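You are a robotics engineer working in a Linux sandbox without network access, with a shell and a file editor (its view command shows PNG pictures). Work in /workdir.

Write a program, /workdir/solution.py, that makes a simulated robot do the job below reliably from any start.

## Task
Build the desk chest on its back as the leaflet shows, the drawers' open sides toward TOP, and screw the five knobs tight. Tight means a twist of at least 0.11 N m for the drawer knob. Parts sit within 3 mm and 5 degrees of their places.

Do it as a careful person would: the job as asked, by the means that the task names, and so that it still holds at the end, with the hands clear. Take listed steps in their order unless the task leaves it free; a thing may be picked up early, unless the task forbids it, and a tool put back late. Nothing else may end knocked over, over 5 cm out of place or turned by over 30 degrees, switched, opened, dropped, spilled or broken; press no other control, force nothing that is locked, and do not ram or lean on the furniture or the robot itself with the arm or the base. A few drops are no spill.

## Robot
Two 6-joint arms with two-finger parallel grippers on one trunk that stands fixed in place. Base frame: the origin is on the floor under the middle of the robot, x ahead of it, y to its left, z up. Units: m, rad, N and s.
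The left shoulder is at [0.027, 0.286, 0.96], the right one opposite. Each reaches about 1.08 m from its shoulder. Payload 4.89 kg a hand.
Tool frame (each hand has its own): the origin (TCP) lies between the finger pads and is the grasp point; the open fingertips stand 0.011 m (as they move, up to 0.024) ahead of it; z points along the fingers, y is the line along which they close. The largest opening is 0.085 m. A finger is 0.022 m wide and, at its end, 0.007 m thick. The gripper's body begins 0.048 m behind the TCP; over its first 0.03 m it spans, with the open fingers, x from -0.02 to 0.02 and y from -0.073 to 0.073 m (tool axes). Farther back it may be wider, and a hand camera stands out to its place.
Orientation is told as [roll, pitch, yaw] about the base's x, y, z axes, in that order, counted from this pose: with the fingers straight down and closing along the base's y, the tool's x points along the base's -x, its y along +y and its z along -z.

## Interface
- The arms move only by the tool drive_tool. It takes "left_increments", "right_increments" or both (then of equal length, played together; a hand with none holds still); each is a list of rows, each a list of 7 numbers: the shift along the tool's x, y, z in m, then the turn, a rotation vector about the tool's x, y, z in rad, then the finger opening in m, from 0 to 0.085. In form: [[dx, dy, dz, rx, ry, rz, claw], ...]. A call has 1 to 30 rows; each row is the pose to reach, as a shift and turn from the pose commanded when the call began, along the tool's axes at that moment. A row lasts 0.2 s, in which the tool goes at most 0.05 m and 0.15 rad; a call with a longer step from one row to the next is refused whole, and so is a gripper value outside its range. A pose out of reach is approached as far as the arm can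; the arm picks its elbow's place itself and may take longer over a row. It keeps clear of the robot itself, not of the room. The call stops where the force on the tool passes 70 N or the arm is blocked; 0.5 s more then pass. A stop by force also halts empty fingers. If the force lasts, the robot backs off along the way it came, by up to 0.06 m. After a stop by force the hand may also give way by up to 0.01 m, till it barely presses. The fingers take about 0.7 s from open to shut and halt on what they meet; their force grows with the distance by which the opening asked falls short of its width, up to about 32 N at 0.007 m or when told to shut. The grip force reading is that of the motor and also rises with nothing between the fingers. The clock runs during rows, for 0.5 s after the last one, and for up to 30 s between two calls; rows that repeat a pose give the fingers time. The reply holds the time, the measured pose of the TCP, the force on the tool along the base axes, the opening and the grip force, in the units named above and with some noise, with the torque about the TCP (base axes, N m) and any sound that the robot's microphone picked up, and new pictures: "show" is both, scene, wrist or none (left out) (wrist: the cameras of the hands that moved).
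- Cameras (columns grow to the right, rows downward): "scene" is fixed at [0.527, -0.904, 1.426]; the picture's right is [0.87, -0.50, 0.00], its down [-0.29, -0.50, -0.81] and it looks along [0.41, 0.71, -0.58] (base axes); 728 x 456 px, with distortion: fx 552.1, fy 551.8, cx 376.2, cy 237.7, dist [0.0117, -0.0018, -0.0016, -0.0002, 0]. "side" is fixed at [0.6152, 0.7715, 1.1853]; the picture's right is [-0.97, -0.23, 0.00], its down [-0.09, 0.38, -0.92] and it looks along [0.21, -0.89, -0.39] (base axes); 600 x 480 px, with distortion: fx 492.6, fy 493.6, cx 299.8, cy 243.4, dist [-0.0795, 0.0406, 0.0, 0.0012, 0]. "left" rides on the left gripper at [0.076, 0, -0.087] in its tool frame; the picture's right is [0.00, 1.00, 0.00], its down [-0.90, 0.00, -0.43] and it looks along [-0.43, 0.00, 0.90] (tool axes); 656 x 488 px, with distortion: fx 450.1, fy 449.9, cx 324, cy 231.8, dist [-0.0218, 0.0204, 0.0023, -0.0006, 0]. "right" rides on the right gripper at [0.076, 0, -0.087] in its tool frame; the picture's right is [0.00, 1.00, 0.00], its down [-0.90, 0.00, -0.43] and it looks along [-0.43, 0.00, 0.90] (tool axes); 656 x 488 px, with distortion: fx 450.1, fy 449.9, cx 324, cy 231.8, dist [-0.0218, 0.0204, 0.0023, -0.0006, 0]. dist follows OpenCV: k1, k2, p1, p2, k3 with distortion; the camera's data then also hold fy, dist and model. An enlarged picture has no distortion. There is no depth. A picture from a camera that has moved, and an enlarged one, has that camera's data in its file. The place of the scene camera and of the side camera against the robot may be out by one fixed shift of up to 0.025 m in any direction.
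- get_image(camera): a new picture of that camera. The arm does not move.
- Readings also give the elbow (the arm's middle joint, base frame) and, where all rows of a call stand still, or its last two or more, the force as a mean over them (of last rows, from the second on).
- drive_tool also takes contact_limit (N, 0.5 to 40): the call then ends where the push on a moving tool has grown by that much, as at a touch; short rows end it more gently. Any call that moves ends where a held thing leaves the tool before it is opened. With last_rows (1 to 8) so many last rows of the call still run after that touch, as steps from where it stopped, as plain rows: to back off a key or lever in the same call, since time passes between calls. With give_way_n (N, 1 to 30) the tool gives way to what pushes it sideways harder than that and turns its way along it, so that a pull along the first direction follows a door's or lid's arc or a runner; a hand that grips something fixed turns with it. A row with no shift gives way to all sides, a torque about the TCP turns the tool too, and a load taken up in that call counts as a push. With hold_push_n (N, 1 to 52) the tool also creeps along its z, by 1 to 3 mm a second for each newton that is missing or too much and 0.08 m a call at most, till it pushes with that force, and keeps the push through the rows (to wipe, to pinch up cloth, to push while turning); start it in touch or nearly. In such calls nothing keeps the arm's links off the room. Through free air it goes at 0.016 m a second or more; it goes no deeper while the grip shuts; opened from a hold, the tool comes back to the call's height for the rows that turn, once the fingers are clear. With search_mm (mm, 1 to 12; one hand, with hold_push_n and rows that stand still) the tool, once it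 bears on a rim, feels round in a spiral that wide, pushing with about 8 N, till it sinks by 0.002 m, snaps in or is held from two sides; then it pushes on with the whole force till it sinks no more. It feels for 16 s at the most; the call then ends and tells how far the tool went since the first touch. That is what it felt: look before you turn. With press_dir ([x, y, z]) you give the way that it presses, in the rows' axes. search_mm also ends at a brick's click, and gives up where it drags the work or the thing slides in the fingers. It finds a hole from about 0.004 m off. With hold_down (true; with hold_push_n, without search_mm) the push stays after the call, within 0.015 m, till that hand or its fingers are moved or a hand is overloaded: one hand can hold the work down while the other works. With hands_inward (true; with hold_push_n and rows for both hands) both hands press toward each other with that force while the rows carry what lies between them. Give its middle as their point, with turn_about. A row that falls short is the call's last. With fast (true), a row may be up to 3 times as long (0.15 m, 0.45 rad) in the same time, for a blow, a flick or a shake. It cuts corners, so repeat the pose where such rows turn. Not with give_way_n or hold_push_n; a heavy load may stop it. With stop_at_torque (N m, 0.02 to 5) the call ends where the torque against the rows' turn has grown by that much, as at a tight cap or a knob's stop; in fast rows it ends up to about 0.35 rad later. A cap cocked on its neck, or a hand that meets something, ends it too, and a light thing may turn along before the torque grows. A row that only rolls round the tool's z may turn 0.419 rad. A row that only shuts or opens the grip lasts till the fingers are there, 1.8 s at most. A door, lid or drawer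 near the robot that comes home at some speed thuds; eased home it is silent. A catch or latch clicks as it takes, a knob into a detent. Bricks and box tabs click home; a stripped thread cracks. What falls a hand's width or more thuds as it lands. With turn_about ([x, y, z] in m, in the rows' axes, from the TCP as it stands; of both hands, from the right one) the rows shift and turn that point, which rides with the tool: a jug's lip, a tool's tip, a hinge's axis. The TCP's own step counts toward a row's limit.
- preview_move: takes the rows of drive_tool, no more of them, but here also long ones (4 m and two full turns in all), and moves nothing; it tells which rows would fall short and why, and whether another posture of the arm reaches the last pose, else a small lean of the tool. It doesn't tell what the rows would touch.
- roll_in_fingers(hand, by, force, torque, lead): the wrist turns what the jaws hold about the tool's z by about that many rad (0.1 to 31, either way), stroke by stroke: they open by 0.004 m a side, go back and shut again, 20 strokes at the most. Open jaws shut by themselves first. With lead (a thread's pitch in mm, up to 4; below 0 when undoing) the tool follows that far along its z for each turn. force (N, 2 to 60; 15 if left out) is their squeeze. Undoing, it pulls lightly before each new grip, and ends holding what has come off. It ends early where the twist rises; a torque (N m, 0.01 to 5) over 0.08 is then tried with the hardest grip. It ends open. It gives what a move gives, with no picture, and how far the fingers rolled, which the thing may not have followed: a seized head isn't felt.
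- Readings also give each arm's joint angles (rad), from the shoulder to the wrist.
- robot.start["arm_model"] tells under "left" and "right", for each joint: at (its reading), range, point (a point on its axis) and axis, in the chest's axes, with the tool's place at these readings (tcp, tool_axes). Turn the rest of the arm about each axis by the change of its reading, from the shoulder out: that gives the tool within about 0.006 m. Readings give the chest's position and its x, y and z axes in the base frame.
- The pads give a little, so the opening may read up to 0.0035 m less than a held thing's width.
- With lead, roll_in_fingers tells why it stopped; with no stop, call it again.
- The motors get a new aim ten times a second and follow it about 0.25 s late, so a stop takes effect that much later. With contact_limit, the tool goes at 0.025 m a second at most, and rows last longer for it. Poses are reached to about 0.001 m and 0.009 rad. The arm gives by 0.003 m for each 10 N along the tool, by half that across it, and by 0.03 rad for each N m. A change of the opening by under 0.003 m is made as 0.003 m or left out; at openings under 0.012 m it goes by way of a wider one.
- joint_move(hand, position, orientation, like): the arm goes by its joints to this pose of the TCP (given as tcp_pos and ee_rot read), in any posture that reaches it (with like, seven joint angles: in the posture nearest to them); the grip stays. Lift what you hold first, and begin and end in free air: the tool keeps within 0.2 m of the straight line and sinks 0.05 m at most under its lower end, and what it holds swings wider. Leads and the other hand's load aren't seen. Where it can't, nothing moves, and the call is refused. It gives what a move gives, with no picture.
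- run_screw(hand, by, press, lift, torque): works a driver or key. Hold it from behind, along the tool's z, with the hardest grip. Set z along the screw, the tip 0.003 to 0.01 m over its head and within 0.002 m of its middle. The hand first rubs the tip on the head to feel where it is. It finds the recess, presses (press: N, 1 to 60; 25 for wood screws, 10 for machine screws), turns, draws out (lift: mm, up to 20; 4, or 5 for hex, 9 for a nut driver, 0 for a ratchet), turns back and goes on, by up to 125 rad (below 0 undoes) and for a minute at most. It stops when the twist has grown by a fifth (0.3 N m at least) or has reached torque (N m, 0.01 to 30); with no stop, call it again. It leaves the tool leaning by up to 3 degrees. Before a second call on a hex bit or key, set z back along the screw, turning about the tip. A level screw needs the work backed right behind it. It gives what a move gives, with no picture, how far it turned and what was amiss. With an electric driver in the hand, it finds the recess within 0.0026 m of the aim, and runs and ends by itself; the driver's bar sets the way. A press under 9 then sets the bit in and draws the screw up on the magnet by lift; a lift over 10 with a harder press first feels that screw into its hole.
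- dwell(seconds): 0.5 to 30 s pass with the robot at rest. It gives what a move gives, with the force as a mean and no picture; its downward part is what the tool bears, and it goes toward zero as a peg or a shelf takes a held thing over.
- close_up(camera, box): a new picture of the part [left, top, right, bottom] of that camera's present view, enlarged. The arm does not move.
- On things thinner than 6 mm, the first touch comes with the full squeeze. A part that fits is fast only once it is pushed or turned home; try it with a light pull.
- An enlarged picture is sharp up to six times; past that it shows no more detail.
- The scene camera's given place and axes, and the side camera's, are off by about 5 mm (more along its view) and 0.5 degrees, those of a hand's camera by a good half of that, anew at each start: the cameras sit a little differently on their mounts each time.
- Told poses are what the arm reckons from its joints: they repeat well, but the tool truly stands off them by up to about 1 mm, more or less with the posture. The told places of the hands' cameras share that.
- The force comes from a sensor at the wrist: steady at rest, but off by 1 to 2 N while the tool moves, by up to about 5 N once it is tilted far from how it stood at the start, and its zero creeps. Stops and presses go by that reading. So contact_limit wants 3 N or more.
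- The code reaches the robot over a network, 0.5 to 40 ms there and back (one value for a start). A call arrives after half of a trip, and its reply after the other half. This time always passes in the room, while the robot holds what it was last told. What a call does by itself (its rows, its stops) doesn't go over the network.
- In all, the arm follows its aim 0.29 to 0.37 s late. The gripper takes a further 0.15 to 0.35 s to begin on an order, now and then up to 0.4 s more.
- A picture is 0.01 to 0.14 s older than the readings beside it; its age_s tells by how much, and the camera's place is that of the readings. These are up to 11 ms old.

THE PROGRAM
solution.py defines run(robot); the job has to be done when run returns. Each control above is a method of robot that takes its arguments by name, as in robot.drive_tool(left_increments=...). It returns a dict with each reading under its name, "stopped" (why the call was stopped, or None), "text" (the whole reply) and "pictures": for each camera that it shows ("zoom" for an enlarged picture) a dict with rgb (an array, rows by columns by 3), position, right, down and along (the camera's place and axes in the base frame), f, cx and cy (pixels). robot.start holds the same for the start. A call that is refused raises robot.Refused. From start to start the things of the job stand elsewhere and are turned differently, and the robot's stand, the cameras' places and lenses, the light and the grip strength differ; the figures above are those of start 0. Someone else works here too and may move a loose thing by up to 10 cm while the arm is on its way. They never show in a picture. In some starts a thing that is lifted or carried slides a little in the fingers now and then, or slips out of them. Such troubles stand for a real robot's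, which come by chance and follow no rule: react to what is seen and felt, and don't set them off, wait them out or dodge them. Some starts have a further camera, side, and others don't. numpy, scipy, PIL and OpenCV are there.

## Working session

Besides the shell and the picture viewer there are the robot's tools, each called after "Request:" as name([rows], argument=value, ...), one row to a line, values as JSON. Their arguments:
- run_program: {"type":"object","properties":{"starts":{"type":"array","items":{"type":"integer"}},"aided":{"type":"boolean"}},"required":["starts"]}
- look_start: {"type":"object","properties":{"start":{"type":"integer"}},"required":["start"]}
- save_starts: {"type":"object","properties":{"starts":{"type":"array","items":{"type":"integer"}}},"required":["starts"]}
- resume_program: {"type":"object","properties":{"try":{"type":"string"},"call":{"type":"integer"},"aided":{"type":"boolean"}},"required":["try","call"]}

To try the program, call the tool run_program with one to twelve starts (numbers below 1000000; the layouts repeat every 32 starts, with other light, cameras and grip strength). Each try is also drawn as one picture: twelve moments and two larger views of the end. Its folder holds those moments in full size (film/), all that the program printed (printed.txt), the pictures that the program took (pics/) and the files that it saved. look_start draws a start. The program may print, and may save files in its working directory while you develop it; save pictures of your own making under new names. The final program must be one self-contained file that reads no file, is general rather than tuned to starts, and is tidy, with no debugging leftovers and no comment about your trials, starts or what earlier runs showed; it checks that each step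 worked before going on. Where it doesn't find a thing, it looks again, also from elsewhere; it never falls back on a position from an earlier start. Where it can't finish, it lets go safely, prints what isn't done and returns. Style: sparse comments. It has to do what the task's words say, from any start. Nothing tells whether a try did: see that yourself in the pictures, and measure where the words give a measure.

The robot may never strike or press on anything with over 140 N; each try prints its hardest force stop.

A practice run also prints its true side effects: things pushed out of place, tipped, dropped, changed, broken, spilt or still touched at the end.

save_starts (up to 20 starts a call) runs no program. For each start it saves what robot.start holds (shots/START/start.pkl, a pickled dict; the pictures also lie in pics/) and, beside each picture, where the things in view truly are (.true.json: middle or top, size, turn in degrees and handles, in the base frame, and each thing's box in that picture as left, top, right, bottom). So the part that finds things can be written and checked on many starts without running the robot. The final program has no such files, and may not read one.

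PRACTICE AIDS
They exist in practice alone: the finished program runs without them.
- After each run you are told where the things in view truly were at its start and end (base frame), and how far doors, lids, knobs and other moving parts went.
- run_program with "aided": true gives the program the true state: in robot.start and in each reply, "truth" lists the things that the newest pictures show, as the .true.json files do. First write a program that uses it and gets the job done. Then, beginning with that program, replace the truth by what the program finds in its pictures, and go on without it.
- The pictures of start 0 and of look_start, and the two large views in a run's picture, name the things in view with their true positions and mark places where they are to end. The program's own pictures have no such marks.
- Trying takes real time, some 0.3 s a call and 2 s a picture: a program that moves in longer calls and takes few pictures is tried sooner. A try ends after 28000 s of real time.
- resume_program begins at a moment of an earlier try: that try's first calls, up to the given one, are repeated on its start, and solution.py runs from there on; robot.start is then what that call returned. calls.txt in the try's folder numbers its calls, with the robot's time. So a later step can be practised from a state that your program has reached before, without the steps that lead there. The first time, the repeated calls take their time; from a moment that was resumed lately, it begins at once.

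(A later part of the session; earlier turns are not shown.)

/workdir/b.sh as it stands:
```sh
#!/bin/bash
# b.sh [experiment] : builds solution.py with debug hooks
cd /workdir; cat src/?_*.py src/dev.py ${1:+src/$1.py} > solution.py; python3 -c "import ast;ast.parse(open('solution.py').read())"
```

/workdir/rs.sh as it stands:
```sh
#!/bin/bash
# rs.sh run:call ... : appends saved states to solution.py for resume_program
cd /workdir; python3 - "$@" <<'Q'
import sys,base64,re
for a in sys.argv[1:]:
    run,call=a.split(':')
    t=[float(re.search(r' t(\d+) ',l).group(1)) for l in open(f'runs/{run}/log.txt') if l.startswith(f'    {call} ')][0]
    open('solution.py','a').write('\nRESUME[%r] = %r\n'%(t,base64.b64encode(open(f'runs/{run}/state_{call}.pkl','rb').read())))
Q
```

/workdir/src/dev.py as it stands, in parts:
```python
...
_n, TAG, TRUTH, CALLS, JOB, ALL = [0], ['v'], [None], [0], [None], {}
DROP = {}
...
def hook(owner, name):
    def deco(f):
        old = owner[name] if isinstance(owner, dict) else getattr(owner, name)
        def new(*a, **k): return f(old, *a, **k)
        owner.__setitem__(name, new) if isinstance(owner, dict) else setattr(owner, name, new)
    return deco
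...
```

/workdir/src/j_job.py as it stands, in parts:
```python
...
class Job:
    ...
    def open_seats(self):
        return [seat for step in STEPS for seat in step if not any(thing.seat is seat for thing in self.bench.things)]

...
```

```bash
cd /workdir && cat > src/x11.py <<'E'
DROP.update(most=0)
@hook(Job, 'advance')
def _(old, self):
    n = len(self.open_seats()); ALL['adv'] = ALL.get('adv', 0) + 1
    if n < ALL.setdefault('first', n) or ALL['adv'] > 8: raise RuntimeError('enough %d' % n)
    return old(self)
@hook(Bench, 'review')
def _(old, self, centre):
    ALL['rev'] = ALL.get('rev', 0) + 1
    if ALL['rev'] > 12: raise RuntimeError('enough reviews')
    return old(self, centre)
E
./b.sh x11 && ./rs.sh 060_start206:293 && cat src/dev.py | sed -n 1,173p | cut -c1-220 | head -120; grep -n "" runs/060_start206/log.txt | tail -30 | cut -c1-200
```

```text
# ---- development only
import pickle, os, time, traceback, base64, random
np.set_printoptions(suppress=True, linewidth=200, precision=4)
_LOG = open('log.txt', 'w')
def L(*a):
    print(*map(short, a), file=_LOG); _LOG.flush()
def short(x):
    if isinstance(x, np.ndarray) and x.shape == (4, 4): return 'T%s%s' % (x[:3, 3].round(4), turn_of(x @ DOWN if x[2, 2] < -0.3 else x).round(2))
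    if isinstance(x, Arm): return x.name
    if isinstance(x, (float, np.floating)): return '%.3f' % x
    return str(x)
def diff(A, B):
    D = inv(A) @ B
    return 'd%s%s' % ((place(D) * 1000).round(1), (turn_of(D) * 1000).round().astype(int))
_n, TAG, TRUTH, CALLS, JOB, ALL = [0], ['v'], [None], [0], [None], {}
DROP = {}
RESUME = {}
class Spy:
    def __init__(s, robot):
        s._r = robot; s.start = dict(robot.start); s.Refused = robot.Refused
        if robot.start['time'] > 1: s.start['pictures'] = {k: robot.get_image(camera=k)['pictures'][k] for k in ('left', 'right')}
    def __getattr__(s, k):
        f = getattr(s._r, k)
        def g(**kw):
            r = f(**kw); CALLS[0] += 1
            if r.get('truth') and r.get('pictures'):
                T = r['truth']; TRUTH[0] = T if isinstance(T, list) else T['things']
            return r
        return g
def nearest(shape, T):
    arm = JOB[0].bench.right if T[1, 3] < 0 else JOB[0].bench.left
    c = carry(arm.station @ T, (0, 0, 0.0045 * (shape in DRAWERS)))
    ts = [t for t in TRUTH[0] or [] if shape.name in t['name']]
    if not ts: return 'truth -'
    t = min(ts, key=lambda t: norm(np.array(t['centre']) - c))
    return 'truth%s y%s t%s' % (((np.array(t['centre']) - c) * 1000).round().astype(int), t['yaw'], t['tilt'])
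def state():
    b = JOB[0].bench; seats = list(itertools.chain(*STEPS))
    return dict(arms=[(a.station, a.mount, a.aim, a.claw, a.cast, a.camera) for a in b.arms], leaflet=b.leaflet, parked=b.arms.index(b.parked) if b.parked else None,
                things=[(t.pose, t.lost, seats.index(t.seat) if t.seat else None) for t in b.things],
                loads=[(b.things.index(a.load), a.hold, a.width) if a.load else None for a in b.arms])
def restore(b, st):
    seats = list(itertools.chain(*STEPS))
    for a, v in zip(b.arms, st['arms']): a.station, a.mount, a.aim, a.claw, a.cast, a.camera = v[:6]; a.read(a.reply)
    b.leaflet = st['leaflet']; b.parked = None if st['parked'] is None else b.arms[st['parked']]
    for t, (pose, lost, seat) in zip(b.things, st['things']): t.pose, t.lost, t.seat = pose, lost, None if seat is None else seats[seat]
def hook(owner, name):
    def deco(f):
        old = owner[name] if isinstance(owner, dict) else getattr(owner, name)
        def new(*a, **k): return f(old, *a, **k)
        owner.__setitem__(name, new) if isinstance(owner, dict) else setattr(owner, name, new)
    return deco
G = globals()
@hook(View, '__init__')
def _(old, self, picture, arm):
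    old(self, picture, arm)
    _n[0] += 1
    self.name = name = '%03d_%s_%s' % (_n[0], TAG[0], arm.name[0])
    cv2.imwrite(name + '.png', picture['rgb'][:, :, ::-1])
    pickle.dump(dict(picture={k: v for k, v in picture.items() if k != 'rgb'}, station=arm.station, mount=arm.mount, camera=arm.camera, cast=arm.cast, truth=TRUTH[0], tool=arm.pose, gap=arm.gap, state=state()), open(name
@hook(Arm, 'drive')
def _(old, self, poses, claw=None, **o):
    try:
        return old(self, poses, claw, **o)
    finally:
        e = np.r_[self.pose[:3, 3] - poses[-1][:3, 3], turn_of(self.pose @ inv(poses[-1]))] * 1000
        extra = [l for l in self.reply['text'].split('\n') if l.startswith('heard')]
        L('   ', CALLS[0], self.name[0], 't%.0f' % self.reply['time'], len(poses), self.pose, 'e', np.round(e, 1), 'F', np.round(self.force, 1), 'M', np.round(self.moment, 2), 'b%.2f' % (self.wrist_moment @ self.pose[:3,
def tagged(owner, name, tag):
    @hook(owner, name)
    def _(old, *a, **k):
        before, TAG[0] = TAG[0], tag
        try: return old(*a, **k)
        finally: TAG[0] = before
for o, n, t in ((Bench, 'locate_station', 'cal'), (Bench, 'survey', 'sur'), (Bench, 'study', 'study'), (Bench, 'review', 'rev'), (Bench, 'search', 'close'),
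                (G, 'take', 'take'), (G, 'regard', 'held'), (Bench, 'locate_stud', 'stud'), (G, 'set_on', 'seton'), (Bench, 'confirm', 'home')): tagged(o, n, t)
@hook(Bench, 'check')
def _(old, self, thing, views):
    before, sc = thing.pose, Scene(views, self.known(thing))
    r = old(self, thing, views)
    T = sc.refine(thing.shape, thing.pose) if thing.seat else thing.pose
    L(' check', views[-1].name, thing.shape.name, 'LOST' if thing.lost else 'seated' if thing.seat else 'ok', 's%.2f' % sc.score(thing.shape, T), 'vis%.2f' % sc.tally(thing.shape.edges, T)[1], diff(before, T), nearest(th
    return r
@hook(Scene, 'search')
def _(old, self, shape, centre, reach, *a):
    t = time.time(); r = old(self, shape, centre, reach, *a)
    L(' search', self.sights[-1].view.name, shape.name, centre.round(3), [round(float(s), 2) for s, _ in r[:3]], *([r[0][1], nearest(shape, r[0][1])] if r else []), '%.0fs' % (time.time() - t))
    return r
@hook(Scene, 'open_side')
def _(old, *a):
    r = old(*a); L(' votes', r); return r
@hook(Bench, 'survey')
def _(old, self):
    old(self); L('SURVEY lost:', [t.shape.name for t in self.lost()])
@hook(Planner, 'best')
def _(old, self, aside=False):
    t = time.time(); p = old(self, aside)
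    def desc(g): return '%s w%.0f tip%s tilt%.2f' % (g.arm.name[0], g.width * 1000, np.round(carry(g.hold, (0, 0, fingertip(g.width))) * 1000).astype(int), np.arccos(min(1, -g.tool[2, 2])))
    L('PLAN', self.shape.name, self.thing.pose, 'aside' * aside, *(['NONE'] if p is None else ['%.2f' % p.cost, desc(p.take), '->', p.seat.name if p.seat else short(p.put.pose)]))
    return p
@hook(G, 'close_on')
def _(old, arm, thing, grip, T):
    L(' last look', diff(grip.tool, T)); return old(arm, thing, grip, T)
@hook(G, 'regard')
def _(old, bench, arm):
    before = arm.hold; ALL['m'] = []; r = old(bench, arm); m = ALL.pop('m'); s, T, sc = max(m, key=lambda p: p[0])
    L(' regard', _n[0], r, 's%.2f/%.2f' % (m[0][0], s), diff(before, inv(T) @ sc.sights[0].view.tool), 'TAKEN' * (arm.hold is not before), nearest(arm.load.shape, arm.pose @ inv(arm.hold)))
    return r
@hook(Scene, 'match')
def _(old, self, edges, poses, *a):
    r = old(self, edges, poses, *a)
    if 'm' in ALL and poses.ndim == 2: ALL['m'].append((r, poses, self))
    return r
@hook(Bench, 'locate_stud')
def _(old, self, arm, seat):
    n = _n[0]; r = old(self, arm, seat); L(' stud', _n[0] - n, None if r is None else ((r - place(seat.pose))[:2] * 1000).round(1)); return r
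@hook(G, 'find_lane')
def _(old, bench, thing, *a):
482: check 206_rev_r knob ok s0.64 vis0.24 d[-0.8 -0.3 -0.6][    0     0 -2121] truth[ -2 235   0] y-21.0 t0
483: check 206_rev_r knob ok s0.69 vis0.61 d[-0.1  0.1 -0.1][  0   0 188] truth[-2 49  0] y-21.0 t0
484:    502 l t907 1 T[-0.3197  0.55    0.3002][-0.37 -0.64 -1.  ] e [-0.3 -0.2  0.5 -1.5 -0.9  1.2] F [ 0.4 -0.7 -0.2] M [0.08 0.03 0.  ] b0.01 g 0.0851 m0.403 
485:ADVANCE call 502 open 16
486:    503 r t910 8 T[-0.2019 -0.0908  0.217 ][ 0.16 -0.19  1.4 ] e [-0.5 -0.   0.3 -0.1  1.5  0.7] F [-0.5 -0.  -2. ] M [ 0.04 -0.09 -0.02] b0.02 g 0.0851 m0.276 
487:    505 r t913 12 T[-0.2469 -0.0117  0.234 ][ 0.01 -0.03  0.41] e [-0.  -0.2 -0.5  0.9  1.2  2.3] F [ 0.5 -0.7 -1.2] M [0.1  0.06 0.01] b-0.01 g 0.0851 m0.253 
488: check 208_study_r top ok s0.63 vis0.64 d[-0.2 -0.9 -0.1][ 6  1 -1] truth[0 0 1] y-78.0 t90
489:PLAN top T[-0.1837  0.0158  0.0181][ 1.24 -1.13 -0.97]  NONE
490: LANE 6 T[-0.182   0.0158  0.0181][ 1.24 -1.13 -0.97] T[-0.232  -0.0342  0.0181][ 1.24 -1.13 -0.97] 2s
491:    507 r t918 11 T[-0.1835 -0.1483  0.1627][ 0.14 -0.19  1.26] e [ 0.2  0.   0.1 -4.6  2.9  1.1] F [-0.6  1.1 -1.7] M [-0.12 -0.09 -0.03] b0.02 g 0.0851 m0.299 
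492:    509 r t921 12 T[-0.2041 -0.0899  0.1743][ 0.01 -0.03  0.27] e [ 0.  -0.7 -0.1  2.9 -1.7  0.7] F [ 0.1 -0.3 -1.2] M [0.06 0.01 0.  ] b-0.00 g 0.0851 m0.274 
493: check 210_study_r knob ok s0.06 vis0.03 d[-0.  0.  0.][0 0 0] truth[-1  0 -1] y-21.0 t0
494:PLAN knob T[-0.1616 -0.0775  0.0119][ 0.  -0.   0.3] aside NONE
495: LANE 14 T[-0.162  -0.0775  0.0119][ 0.  -0.   0.3] T[-0.102  -0.2075  0.0119][ 0.  -0.   0.3] 1s
496:TROUBLE there is no way to get at the top
497:    511 r t926 8 T[-0.163  -0.0776  0.3007][-0.06  0.32  0.36] e [-0.1  0.4  0.1  1.3  0.1 -2. ] F [ 1.  -0.3  0. ] M [0.05 0.14 0.01] b-0.00 g 0.0851 m0.090 
498:    513 r t928 10 T[-0.3023 -0.052   0.2602][-0.02 -0.22 -0.18] e [-0.4 -0.2  0.2  1.7  1.1  2.1] F [ 0.8  0.4 -0.8] M [-0.02  0.11 -0.04] b0.03 g 0.0851 m0.342 
499:    515 r t931 9 T[-0.2123 -0.0317  0.2916][ 0.03  0.07 -0.73] e [ 0.1  0.2 -0.2  2.2 -1.8 -1.6] F [ 0.2 -0.  -1.4] M [ 0.01  0.04 -0.  ] b-0.00 g 0.0851 m0.193 
500:    517 r t934 13 T[-0.3056 -0.1323  0.2529][ 0.05 -0.28  0.37] e [-0.4  0.7  0.4 -4.3 -4.1 -1.7] F [ 0.6 -0.5 -1.7] M [ 0.12  0.03 -0.01] b-0.00 g 0.0851 m0.405 
501:    519 r t937 9 T[-0.2112 -0.142   0.2876][-0.01  0.02  0.92] e [-0.2  0.  -0.5 -4.  -0.2  1.7] F [ 0.3  0.3 -1.5] M [-0.04  0.05  0.02] b-0.00 g 0.0851 m0.232 
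502:    521 r t940 8 T[-0.1762 -0.2193  0.2604][ 0.17 -0.18  1.46] e [-0.1  0.   0.4 -0.2  1.6  0.1] F [-0.1  0.5 -1.8] M [-0.03 -0.03  0.  ] b0.02 g 0.0851 m0.249 
503:    523 r t942 8 T[-0.1452 -0.1298  0.295 ][-0.12  0.09  1.86] e [ 0.3  0.3  0.1 -1.3 -0.6 -2.4] F [ 0.7 -0.1 -0.6] M [ 0.03  0.11 -0.01] b-0.03 g 0.0851 m0.176 
504: check 217_rev_r top ok s0.62 vis0.57 d[0.1 0.7 0.1][-6 -1  1] truth[0 0 0] y-78.0 t90
505: check 217_rev_r knob ok s0.09 vis0.02 d[-0.  0.  0.][0 0 0] truth[-1  0 -1] y-21.0 t0
506: check 217_rev_r knob ok s0.69 vis0.61 d[-0.  -0.1 -0.2][  0   0 219] truth[  7 149   0] y-21.0 t0
507: check 217_rev_r knob ok s0.66 vis0.25 d[-0.7 -0.3  0. ][    0     0 -2331] truth[ -1 235   0] y-21.0 t0
508: check 217_rev_r knob ok s0.70 vis0.61 d[ 0.   0.1 -0.2][   0    0 -505] truth[-2 49  0] y-21.0 t0
509:    525 l t950 4 T[-0.3198  0.5502  0.3002][-0.37 -0.64 -1.  ] e [-0.3 -0.1  0.6 -2.2 -1.3  1.8] F [ 0.6 -0.8 -0.3] M [ 0.07  0.04 -0.01] b-0.00 g 0.0851 m0.403 
510:    526 r t954 14 T[-0.3197 -0.3503  0.2999][ 0.29 -0.66  0.8 ] e [ 0.  -0.3 -0.3 -1.7 -4.5  0.5] F [ 0.   1.2 -2.4] M [ 0.02 -0.14 -0.14] b0.02 g 0.0851 m0.441 
511:END ['top', 'right divider', 'left divider', 'lower divider', 'right foot', 'left foot', 'drawer 1', 'drawer 2', 'drawer 3', 'drawer 4', 'drawer 5', 'knob 1', 'knob 2', 'knob 3', 'knob 4', 'knob 5
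```

Request:
resume_program(try="060_start206", call=293, aided=true)

```text
start 206: the program ran to its end; ended at 657 s after 65 calls; force stops 0; side effects: none; picture: runs/063_start206/film.png
truly, at the start (base frame, m): chest side middle [0.739, 0.32, 0.789], turned 90.0 degrees; chest side middle [0.739, 0.265, 0.789], turned -90.0 degrees; chest top middle [0.91, 0.22, 0.787], turned -90.0 degrees; chest shelf middle [0.96, 0.22, 0.787], turned -90.0 degrees; chest floor middle [0.86, 0.22, 0.787], turned -90.0 degrees; drawer divider middle [0.785, 0.21, 0.786], turned -90.0 degrees; drawer divider middle [0.785, 0.158, 0.786], turned -90.0 degrees; drawer divider middle [0.785, 0.106, 0.786], turned -90.0 degrees; chest foot middle [0.69, 0.195, 0.787], turned -90.0 degrees; chest foot middle [0.69, 0.125, 0.787], turned -90.0 degrees; small drawer middle [1.012, -0.107, 0.787], turned 29.0 degrees; small drawer middle [0.724, -0.577, 0.787], turned -86.0 degrees; small drawer middle [0.932, -0.651, 0.787], turned -126.0 degrees; wide drawer middle [0.953, -0.366, 0.787], turned -64.0 degrees; wide drawer middle [0.999, -0.504, 0.787], turned -111.0 degrees; drawer knob middle [0.687, -0.177, 0.751], turned -21.0 degrees
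truly, at the end (base frame, m): chest side middle [0.849, 0.023, 0.79], turned 90.0 degrees; chest side middle [0.849, -0.224, 0.79], turned -90.0 degrees; chest top middle [0.66, -0.045, 0.746], turned -81.0 degrees; chest shelf middle [0.845, -0.1, 0.792], turned -90.0 degrees; chest floor middle [0.908, -0.1, 0.792], turned -90.0 degrees; drawer divider middle [0.785, 0.21, 0.786], turned -90.0 degrees; drawer divider middle [0.785, 0.158, 0.786], turned -90.0 degrees; drawer divider middle [0.785, 0.106, 0.786], turned -90.0 degrees; chest foot middle [0.69, 0.195, 0.787], turned -90.0 degrees; chest foot middle [0.69, 0.125, 0.787], turned -90.0 degrees; small drawer middle [1.012, -0.107, 0.787], turned 29.0 degrees; small drawer middle [0.724, -0.577, 0.787], turned -86.0 degrees; small drawer middle [0.932, -0.651, 0.787], turned -126.0 degrees; wide drawer middle [0.953, -0.366, 0.787], turned -64.0 degrees; wide drawer middle [0.999, -0.504, 0.787], turned -111.0 degrees; drawer knob middle [0.825, -0.34, 0.751], turned 47.0 degrees
Stopped: too many troubles
Not done: top, right divider, left divider, lower divider, right foot, left foot, drawer 1, drawer 2, drawer 3, drawer 4, drawer 5, knob 1, knob 2, knob 3, knob 4, knob 5
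```

```bash
cd /workdir && cat runs/063_start206/log.txt | cut -c1-200; sed -n 120,175p src/dev.py | cut -c1-220
```

```text
    1 l t527 1 T[-0.094   0.0076  0.2911][-0.   -0.13 -0.09] e [-0.1 -0.  -0.   2.5  0.1 -0.8] F [ 0.3  0.4 -0. ] M [-0.02  0.02 -0.  ] b-0.02 g 0.0851 m0.029 
ADVANCE call 1 open 16
    2 l t530 13 T[-0.2164  0.1186  0.2174][-0.14 -0.19 -1.25] e [ 0.5 -0.1 -0.   2.2  0.6  4. ] F [-0.2 -0.4 -0.1] M [ 0.07 -0.06 -0.01] b0.01 g 0.0851 m0.229 
    4 l t534 12 T[-0.2509  0.0333  0.235 ][-0.   -0.03 -0.26] e [-0.6 -0.3 -0.1  1.6 -4.1  1.1] F [-0.1  0.2 -0. ] M [-0.02 -0.02 -0.01] b-0.00 g 0.0851 m0.158 
 check 002_study_l top ok s0.57 vis0.58 d[-0.1 -0.   0.1][5 0 2] truth[0 0 0] y-78.0 t90
PLAN top T[-0.184   0.016   0.0193][ 1.23 -1.13 -0.96]  NONE
 LANE True 6 T[-0.182   0.016   0.0193][ 1.23 -1.13 -0.96] T[-0.182   0.066   0.0193][ 1.23 -1.13 -0.96] 1s
    6 l t540 17 T[-0.3185  0.5505  0.2999][-0.37 -0.63 -1.  ] e [ 1.   0.2  0.3 -0.4 -0.3 -0.2] F [-0.2 -1.3 -0.4] M [ 0.12 -0.07  0.06] b-0.01 g 0.0851 m0.402 
    8 r t544 16 T[-0.1854  0.018   0.0663][-0.12 -0.02  0.46] e [-0.6 -0.1 -1.9 -2.4 -2.7 -2.3] F [ 0.7 -0.3 -0.5] M [ 0.05  0.13 -0.01] b0.02 g 0.0784 m0.226 
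    9 r t547 11 T[-0.1851  0.0187  0.0382][-0.12 -0.02  0.46] e [-0.3  0.6 12.   0.2 -1.4 -1.4] F [ 0.3 -0.7  0.9] M [0.05 0.1  0.02] b0.07 g 0.0784 m0.229 in row 11 (right hand): the force on the too
    10 r t549 8 T[-0.1836  0.0675  0.0301][-0.12 -0.01  0.46] e [-0.8 -0.6 -8.1  0.2  3.1  0.6] F [ 0.7 -0.6  0.8] M [ 0.04  0.13 -0.  ] b0.05 g 0.0789 m0.201 
    11 r t550 1 T[-0.1831  0.0685  0.0302][-0.12 -0.01  0.46] e [-0.3  0.4  4.6  1.1  1.3  0.6] F [ 0.7 -0.4 -0.3] M [ 0.06  0.11 -0.  ] b0.01 g 0.0849 m0.200 
    12 r t552 3 T[-0.1833  0.0678  0.0699][-0.12 -0.01  0.46] e [-0.5 -0.3  4.3  1.1  1.3  0.6] F [ 0.5  0.5 -0.9] M [-0.06  0.09 -0.02] b0.01 g 0.0849 m0.196 
    13 r t555 11 T[-0.1832  0.0652  0.3043][-0.1   0.32  0.56] e [-0.1 -0.1  3.7 -4.7 -0.9 -2.6] F [ 1.1  0.6 -0.5] M [-0.09  0.18  0.05] b0.01 g 0.0849 m0.046 
    15 r t558 10 T[-0.3244  0.0633  0.263 ][ 0.   -0.22  0.02] e [ 0.2 -0.4  3.   1.3  4.5  3.6] F [ 0.  -0.5 -1.2] M [ 0.09 -0.02 -0.01] b0.02 g 0.0849 m0.300 
    17 r t560 9 T[-0.2415  0.1008  0.2942][ 0.01  0.07 -0.53] e [-0.8 -0.   2.4 -5.6 -1.1  0.5] F [-0.1  0.2 -1.3] M [-0.03 -0.   -0.  ] b-0.00 g 0.0849 m0.150 
    19 r t564 13 T[-0.312  -0.0166  0.2541][ 0.08 -0.27  0.56] e [-0.1 -0.1  1.5  5.2  3.1  0.1] F [ 0.   0.4 -1.9] M [-0.02 -0.04 -0.04] b0.02 g 0.0849 m0.363 
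    21 r t566 9 T[-0.2178 -0.0068  0.2889][-0.01  0.02  1.12] e [-0.1  0.1  0.8  0.5 -3.1  1.2] F [-0.1  0.8 -1. ] M [-0.13 -0.01 -0.  ] b0.01 g 0.0849 m0.191 
    23 r t569 8 T[-0.1679 -0.0754  0.2605][ 0.19 -0.17  1.66] e [ 0.6  0.5  0.6  1.6 -0.1 -2.8] F [-0.6  0.7 -2.6] M [-0.04 -0.09  0.  ] b0.03 g 0.0849 m0.209 
    25 r t571 8 T[-0.1559  0.0179  0.2955][-0.12  0.08  2.07] e [-0.1  0.3  0.6 -1.9  4.6  5.6] F [ 0.4 -0.5 -1.2] M [0.06 0.05 0.01] b-0.01 g 0.0849 m0.133 
 search 010_rev_r top [-0.182  0.066  0.03 ] [0.65, 0.65, 0.65] T[-0.1829  0.057   0.006 ][1.12 1.32 1.34] truth[0 0 0] y-80.0 t90 3s
    27 r t579 16 T[-0.1788  0.0598  0.2211][-0.09  0.32  0.55] e [-0.5 -0.1 -0.  -0.4  3.   0.5] F [ 0.5 -0.  -1.3] M [-0.02  0.12  0.04] b-0.01 g 0.0849 m0.078 
    29 r t582 13 T[-0.2239  0.0816  0.2159][ 0.02  0.07 -0.55] e [ 0.1 -0.3  0.2  2.9 -0.4 -2.1] F [-0.4 -0.3 -1.5] M [ 0.05 -0.04  0.02] b0.00 g 0.0849 m0.182 
    31 r t586 17 T[-0.209   0.0051  0.2131][-0.01  0.03  1.11] e [ 0.1  0.3 -0.  -1.3  4.5  1. ] F [-0.3  0.6 -1. ] M [-0.08 -0.04 -0.  ] b-0.01 g 0.0849 m0.211 
    33 r t590 11 T[-0.1655  0.0238  0.2183][-0.13  0.08  2.05] e [-0.1 -0.1  0.4 -1.7 -4.3 -1.5] F [ 0.7 -0.3 -0.9] M [ 0.04  0.11 -0.01] b-0.02 g 0.0849 m0.172 
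 search 014_close_r top [-0.183  0.057  0.006] [0.63, 0.63, 0.63] T[-0.1829  0.0569  0.0062][1.12 1.33 1.34] truth[0 0 0] y-80.0 t90 1s
 check 010_rev_r top ok s0.65 vis0.55 d[-0.  0.  0.][0 0 0] truth[0 0 0] y-80.0 t90
 check 010_rev_r divider ok s0.69 vis0.40 d[ 0.5 -0.  -0.7][6 2 0] truth[0 0 0] y-90.0 t0
 check 010_rev_r divider ok s0.65 vis0.30 d[-0.5 -0.5  0.2][-1  4  3] truth[0 0 0] y-90.0 t0
 check 010_rev_r foot ok s0.66 vis0.45 d[ 0.7 -0.6  0.4][ 1  0 17] truth[0 0 1] y-90.0 t0
 check 010_rev_r foot ok s0.65 vis0.33 d[-0.1 -0.  -0.2][ 0 11  0] truth[ 0 -1  1] y-90.0 t0
 check 010_rev_r knob ok s0.69 vis0.61 d[-0.6 -1.4 -0.5][   0    0 -205] truth[0 0 0] y-22.0 t0
 check 010_rev_r knob ok s0.67 vis0.42 d[0.3 0.  0.5][   0    0 -480] truth[-1 47  0] y-22.0 t0
    35 l t600 1 T[-0.3185  0.5503  0.2999][-0.37 -0.63 -1.  ] e [ 0.7 -0.1  0.2 -0.3 -0.2 -0.1] F [-0.2 -1.  -0.4] M [ 0.07 -0.06  0.06] b-0.02 g 0.0851 m0.402 
ADVANCE call 35 open 16
    36 r t604 18 T[-0.2879  0.031   0.1961][ 0.03 -0.23  0.25] e [-0.3  0.1 -0.  -0.  -2.5  3.4] F [ 0.4  0.1 -1.7] M [ 0.    0.02 -0.02] b0.02 g 0.0849 m0.331 
    38 r t607 12 T[-0.2049 -0.0082  0.2144][ 0.02 -0.02  1.24] e [ 0.  -0.1  0.5 -0.7  1.8 -0.5] F [-0.6  0.1 -0.9] M [-0.02 -0.08  0.  ] b0.01 g 0.0849 m0.224 
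 check 016_study_r top ok s0.65 vis0.63 d[ 0.  -0.2  0.1][ 2 -1 -1] truth[0 0 0] y-80.0 t90
PLAN top T[-0.1828  0.0571  0.0057][1.12 1.32 1.34]  NONE
 LANE False 10 T[-0.182   0.0571  0.0057][1.12 1.32 1.34] T[-0.232  -0.0329  0.0057][1.12 1.32 1.34] 5s
    40 r t616 7 T[-0.1836 -0.15    0.1623][ 0.14 -0.2   1.26] e [ 0.4 -0.3  0.2 -0.4 -0.4  2.6] F [-0.3  0.5 -1.9] M [-0.03 -0.06 -0.03] b0.02 g 0.0849 m0.301 
    42 r t619 12 T[-0.2042 -0.0905  0.1739][ 0.   -0.03  0.27] e [ 0.1  0.1 -0.   0.3 -3.4 -0.4] F [ 0.3  0.2 -1.5] M [-0.02  0.05 -0.  ] b0.01 g 0.0849 m0.274 
 check 018_study_r knob ok s0.65 vis0.60 d[ 0.2  0.1 -0.1][  0   0 625] truth[0 0 0] y-22.0 t0
PLAN knob T[-0.1616 -0.0789  0.0113][ 0.   -0.    0.72] aside 3.58 r w23 tip[ 0  0 -5] tilt0.00 -> T[-0.025  -0.24    0.0115][0. 0. 0.]
    44 r t626 16 T[-0.1615 -0.0791  0.0794][-0.  -0.  -1.2] e [ 0.1 -0.2  0.  -3.2  0.8  1.4] F [ 0.1  0.1 -0.8] M [-0.01  0.01  0.01] b0.00 g 0.0428 m0.248 
 last look d[ 0.1 -0.1  0. ][0 0 0]
    46 r t627 1 T[-0.1615 -0.0792  0.0795][-0.  -0.  -1.2] e [ 0.3 -0.4  0.1 -3.2  0.8  1.4] F [ 0.3  0.2 -1. ] M [-0.03  0.04  0.01] b-0.00 g 0.0428 m0.248 
    47 r t629 10 T[-0.1611 -0.0785  0.0326][ 0.  -0.  -1.2] e [ 0.7  0.4  3.2  0.3 -5.4  1.4] F [ 0.1 -0.2  5. ] M [ 0.1  -0.05  0.02] b0.04 g 0.0432 m0.256 
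    48 r t631 1 T[-0.16   -0.0786  0.0344][ 0.02 -0.01 -1.2 ] e [  1.8   0.3   5.    8.9 -13.8  -0.6] F [ 0.4 -0.5  9.2] M [ 0.13 -0.09 -0.01] b0.01 g 0.0228 m0.257 
    49 r t632 4 T[-0.1617 -0.0786  0.0474][ 0.01 -0.   -1.2 ] e [ 0.1  0.3 -0.   3.1 -4.3  1.4] F [ 0.1  0.3 -2.1] M [-0.03  0.02  0.01] b0.01 g 0.0228 m0.255 
    50 r t637 19 T[-0.0254 -0.2406  0.0575][-0. -0. -0.] e [-0.3 -0.6 -0.3 -2.6  1.3 -4.8] F [-0.4  0.5 -1.9] M [-0.07 -0.04 -0.01] b0.02 g 0.0228 m0.156 
 regard 21 True s0.49/0.52 d[-2.2  0.2 -0. ][ 0 19  0] TAKEN truth[ 0  0 -1] y46.0 t1
    53 r t639 2 T[-0.0247 -0.2399  0.0411][ 0.   -0.01  0.  ] e [-0.1  0.1  0.   4.4 -1.3  3.2] F [ 0.5 -0.1 -1.3] M [0.02 0.09 0.01] b0.02 g 0.0228 m0.158 
    54 r t640 6 T[-0.0246 -0.2402  0.0346][ 0.01 -0.01  0.  ] e [-0.  -0.2  9.5  6.4 -1.3  3.2] F [0.7 0.5 0.1] M [-0.06  0.12  0.02] b0.02 g 0.0228 m0.159 in row 5 (right hand): the force on the tool
    55 r t642 1 T[-0.0246 -0.2402  0.0346][ 0.01 -0.01  0.  ] e [-0.  -0.2 -0.   6.4 -1.3  3.3] F [ 0.5  0.3 -0.4] M [-0.04  0.08  0.02] b0.01 g 0.0428 m0.159 
    56 r t643 5 T[-0.0247 -0.2399  0.0846][ 0.01 -0.01  0.  ] e [ 0.1  0.1  0.   6.4 -1.3  3.3] F [-0.1  0.4 -0.7] M [-0.07 -0.01 -0.  ] b0.01 g 0.0428 m0.152 
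    57 l t644 1 T[-0.3185  0.5503  0.2999][-0.37 -0.63 -1.  ] e [ 0.7 -0.1  0.2 -0.3 -0.2 -0.1] F [-0.3 -1.1 -0.8] M [ 0.06 -0.08  0.08] b-0.00 g 0.0851 m0.402 
ADVANCE call 57 open 16
    58 r t648 16 T[-0.2902  0.0433  0.1959][ 0.02 -0.23  0.12] e [-0.3 -0.8  0.1  3.6 -2.1 -2.4] F [ 0.6 -0.7 -1.2] M [ 0.13  0.06 -0.01] b0.01 g 0.0851 m0.323 
    60 r t651 12 T[-0.2132 -0.0051  0.2142][ 0.02 -0.02  1.12] e [-0.5 -0.3  0.6  0.9  4.5  1.8] F [ 0.2  0.2 -1. ] M [-0.04  0.03  0.02] b0.01 g 0.0851 m0.229 
 check 023_study_r top LOST s0.24 vis0.61 d[0. 0. 0.][0 0 0] truth[-7 -2  0] y-81.0 t90
TROUBLE a top is no longer where it was
    62 l t653 4 T[-0.3185  0.5503  0.2999][-0.37 -0.63 -1.  ] e [ 1.  -0.   0.3 -0.4 -0.3 -0.2] F [-0.1 -0.9 -0.9] M [ 0.04 -0.05  0.06] b0.01 g 0.0851 m0.402 
    63 r t657 13 T[-0.3197 -0.3494  0.2997][ 0.29 -0.66  0.79] e [ 0.   0.6 -0.5  4.2  0.4 -0.1] F [-0.8  1.5 -3. ] M [ 0.01 -0.25 -0.21] b0.04 g 0.0851 m0.440 
END ['top', 'right divider', 'left divider', 'lower divider', 'right foot', 'left foot', 'drawer 1', 'drawer 2', 'drawer 3', 'drawer 4', 'drawer 5', 'knob 1', 'knob 2', 'knob 3', 'knob 4', 'knob 5']
def _(old, bench, thing, *a):
    t = time.time(); r = old(bench, thing, *a); L(' LANE', *a, *(['NONE'] if r is None else [len(r), r[0], r[-1]]), '%.0fs' % (time.time() - t)); return r
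@hook(G, 'press_home')
def _(old, *a):
    L(' PRESS'); return old(*a)
@hook(G, 'enter')
def _(old, *a):
    r = old(*a)
    if not r: L(' enter failed')
    return r
@hook(G, 'screw')
def _(old, *a):
    t = a[0].reply['time']; r = old(*a); L(' screw', r, '%.0fs' % (a[0].reply['time'] - t), a[3], a[4]); return r
@hook(Job, 'advance')
def _(old, self):
    self.bench.left.rest(1)
    pickle.dump(state(), open('state_%d.pkl' % CALLS[0], 'wb'))
    L('ADVANCE call', CALLS[0], 'open', len(self.open_seats()))
    try: return old(self)
    except Trouble as e:
        L('TROUBLE', e); ALL['troubles'] = ALL.get('troubles', 0) + 1
        if ALL['troubles'] > DROP.get('most', 8): raise RuntimeError('too many troubles')
        raise
@hook(Arm, 'travel')
def _(old, self, end, boxes, **o):
    if self.load and random.random() < DROP.get(self.load.shape.name, 0) and not getattr(self.load, 'dropped', False):
        self.load.dropped = True
        path = self.route(self.goal, end, boxes, carry(inv(self.hold), self.load.shape.core), self.width)
        k = random.randrange(len(path)); rows = [self.goal]
        for T in path[:k + 1]: rows.extend(between(rows[-1], T, 0.048, 0.14))
        more = list(rows)
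        for T in path[k + 1:k + 3]: more.extend(between(more[-1], T, 0.048, 0.14))
        more = more[:len(rows) + 1]
        self.drive(more[1:], claw=[0] * (len(more) - 3) + [min(OPEN, self.width + 0.008)] * 2 if len(more) > 3 else min(OPEN, self.width + 0.008))
        L('FORCED DROP', self.load.shape.name, k, len(path), self.pose @ inv(self.hold))
        self.lose_load()
    return old(self, end, boxes, **o)
@hook(Job, '__init__')
def _(old, self, robot):
    old(self, robot); JOB[0] = self
@hook(Job, 'get_bearings')
def _(old, self):
    key = round(self.bench.left.reply['time'], 1)
    if key > 1:
        restore(self.bench, pickle.loads(base64.b64decode(min(RESUME.items(), key=lambda kv: abs(kv[0] - key))[1])))
        ALL.get('resumed', lambda job: None)(self)
    else:
        old(self); L('BEARINGS', self.bench.left.station, self.bench.right.station, self.bench.leaflet)
@hook(G, 'run')
def _(old, robot):
    robot = Spy(robot)
    try: old(robot); L('END', [s.name for s in JOB[0].open_seats()])
    except Exception as e:
        L('CRASH', traceback.format_exc()[-900:]); print('CRASH', repr(e))
```

View /workdir/runs/063_start206/film.png

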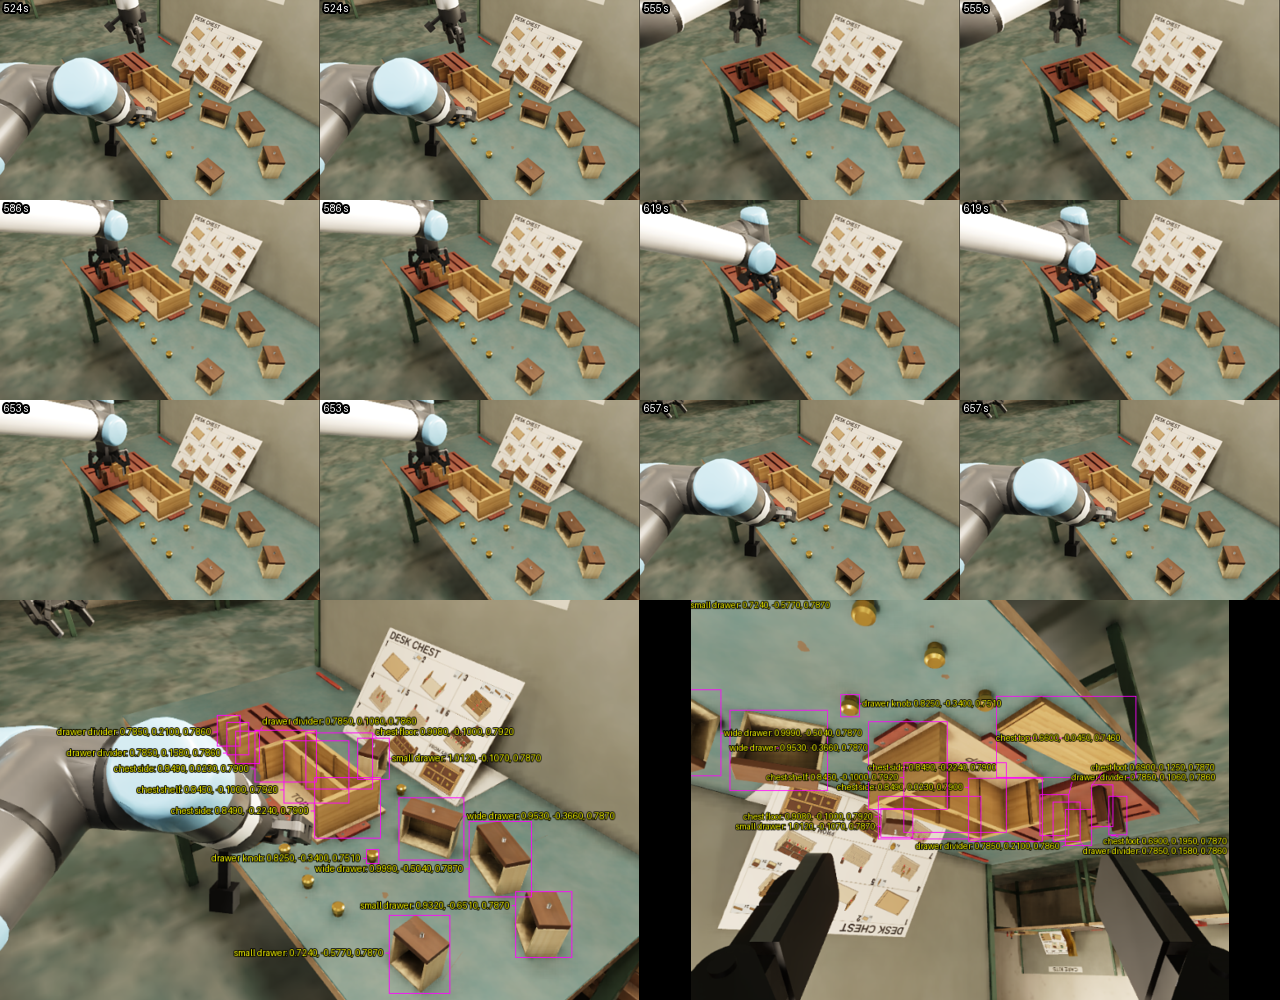

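```bash
cd /workdir && sed -i 's/most=0/most=6/; s/> 8: raise/> 12: raise/' src/x11.py && ./b.sh x11 && ./rs.sh 060_start206:293
```

```text
(no output)
```

Request:
resume_program(try="060_start206", call=293, aided=true)

```text
start 206: the program ran to its end; ended at 1136 s after 298 calls; force stops 0; side effects: none; picture: runs/064_start206/film.png
truly, at the start (base frame, m): chest side middle [0.739, 0.32, 0.789], turned 90.0 degrees; chest side middle [0.739, 0.265, 0.789], turned -90.0 degrees; chest top middle [0.91, 0.22, 0.787], turned -90.0 degrees; chest shelf middle [0.96, 0.22, 0.787], turned -90.0 degrees; chest floor middle [0.86, 0.22, 0.787], turned -90.0 degrees; drawer divider middle [0.785, 0.21, 0.786], turned -90.0 degrees; drawer divider middle [0.785, 0.158, 0.786], turned -90.0 degrees; drawer divider middle [0.785, 0.106, 0.786], turned -90.0 degrees; chest foot middle [0.69, 0.195, 0.787], turned -90.0 degrees; chest foot middle [0.69, 0.125, 0.787], turned -90.0 degrees; small drawer middle [1.012, -0.107, 0.787], turned 29.0 degrees; small drawer middle [0.724, -0.577, 0.787], turned -86.0 degrees; small drawer middle [0.932, -0.651, 0.787], turned -126.0 degrees; wide drawer middle [0.953, -0.366, 0.787], turned -64.0 degrees; wide drawer middle [0.999, -0.504, 0.787], turned -111.0 degrees; drawer knob middle [0.687, -0.177, 0.751], turned -21.0 degrees
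truly, at the end (base frame, m): chest side middle [0.849, 0.024, 0.79], turned 90.0 degrees; chest side middle [0.849, -0.224, 0.79], turned -90.0 degrees; chest top middle [0.782, -0.1, 0.792], turned 90.0 degrees; chest shelf middle [0.845, -0.1, 0.792], turned -90.0 degrees; chest floor middle [0.908, -0.1, 0.792], turned -90.0 degrees; drawer divider middle [0.785, 0.21, 0.786], turned -90.0 degrees; drawer divider middle [0.785, 0.158, 0.786], turned -90.0 degrees; drawer divider middle [0.785, 0.106, 0.786], turned -90.0 degrees; chest foot middle [0.69, 0.195, 0.787], turned -90.0 degrees; chest foot middle [0.69, 0.125, 0.787], turned -90.0 degrees; small drawer middle [1.012, -0.107, 0.787], turned 29.0 degrees; small drawer middle [0.724, -0.577, 0.787], turned -86.0 degrees; small drawer middle [0.932, -0.651, 0.787], turned -126.0 degrees; wide drawer middle [0.953, -0.366, 0.787], turned -64.0 degrees; wide drawer middle [0.999, -0.504, 0.787], turned -111.0 degrees; drawer knob middle [0.825, -0.339, 0.751], turned -134.0 degrees
Trouble: the right arm stopped: stopped in row 1 (right hand): the held thing left the tool; the commanded pose is now the measured one
Trouble: the fingers did not get hold of a knob
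Trouble: the fingers did not get hold of a knob
Trouble: the fingers did not get hold of a knob
Trouble: the fingers did not get hold of a knob
Trouble: the fingers did not get hold of a knob
Stopped: enough 15
Not done: right divider, left divider, lower divider, right foot, left foot, drawer 1, drawer 2, drawer 3, drawer 4, drawer 5, knob 1, knob 2, knob 3, knob 4, knob 5
```

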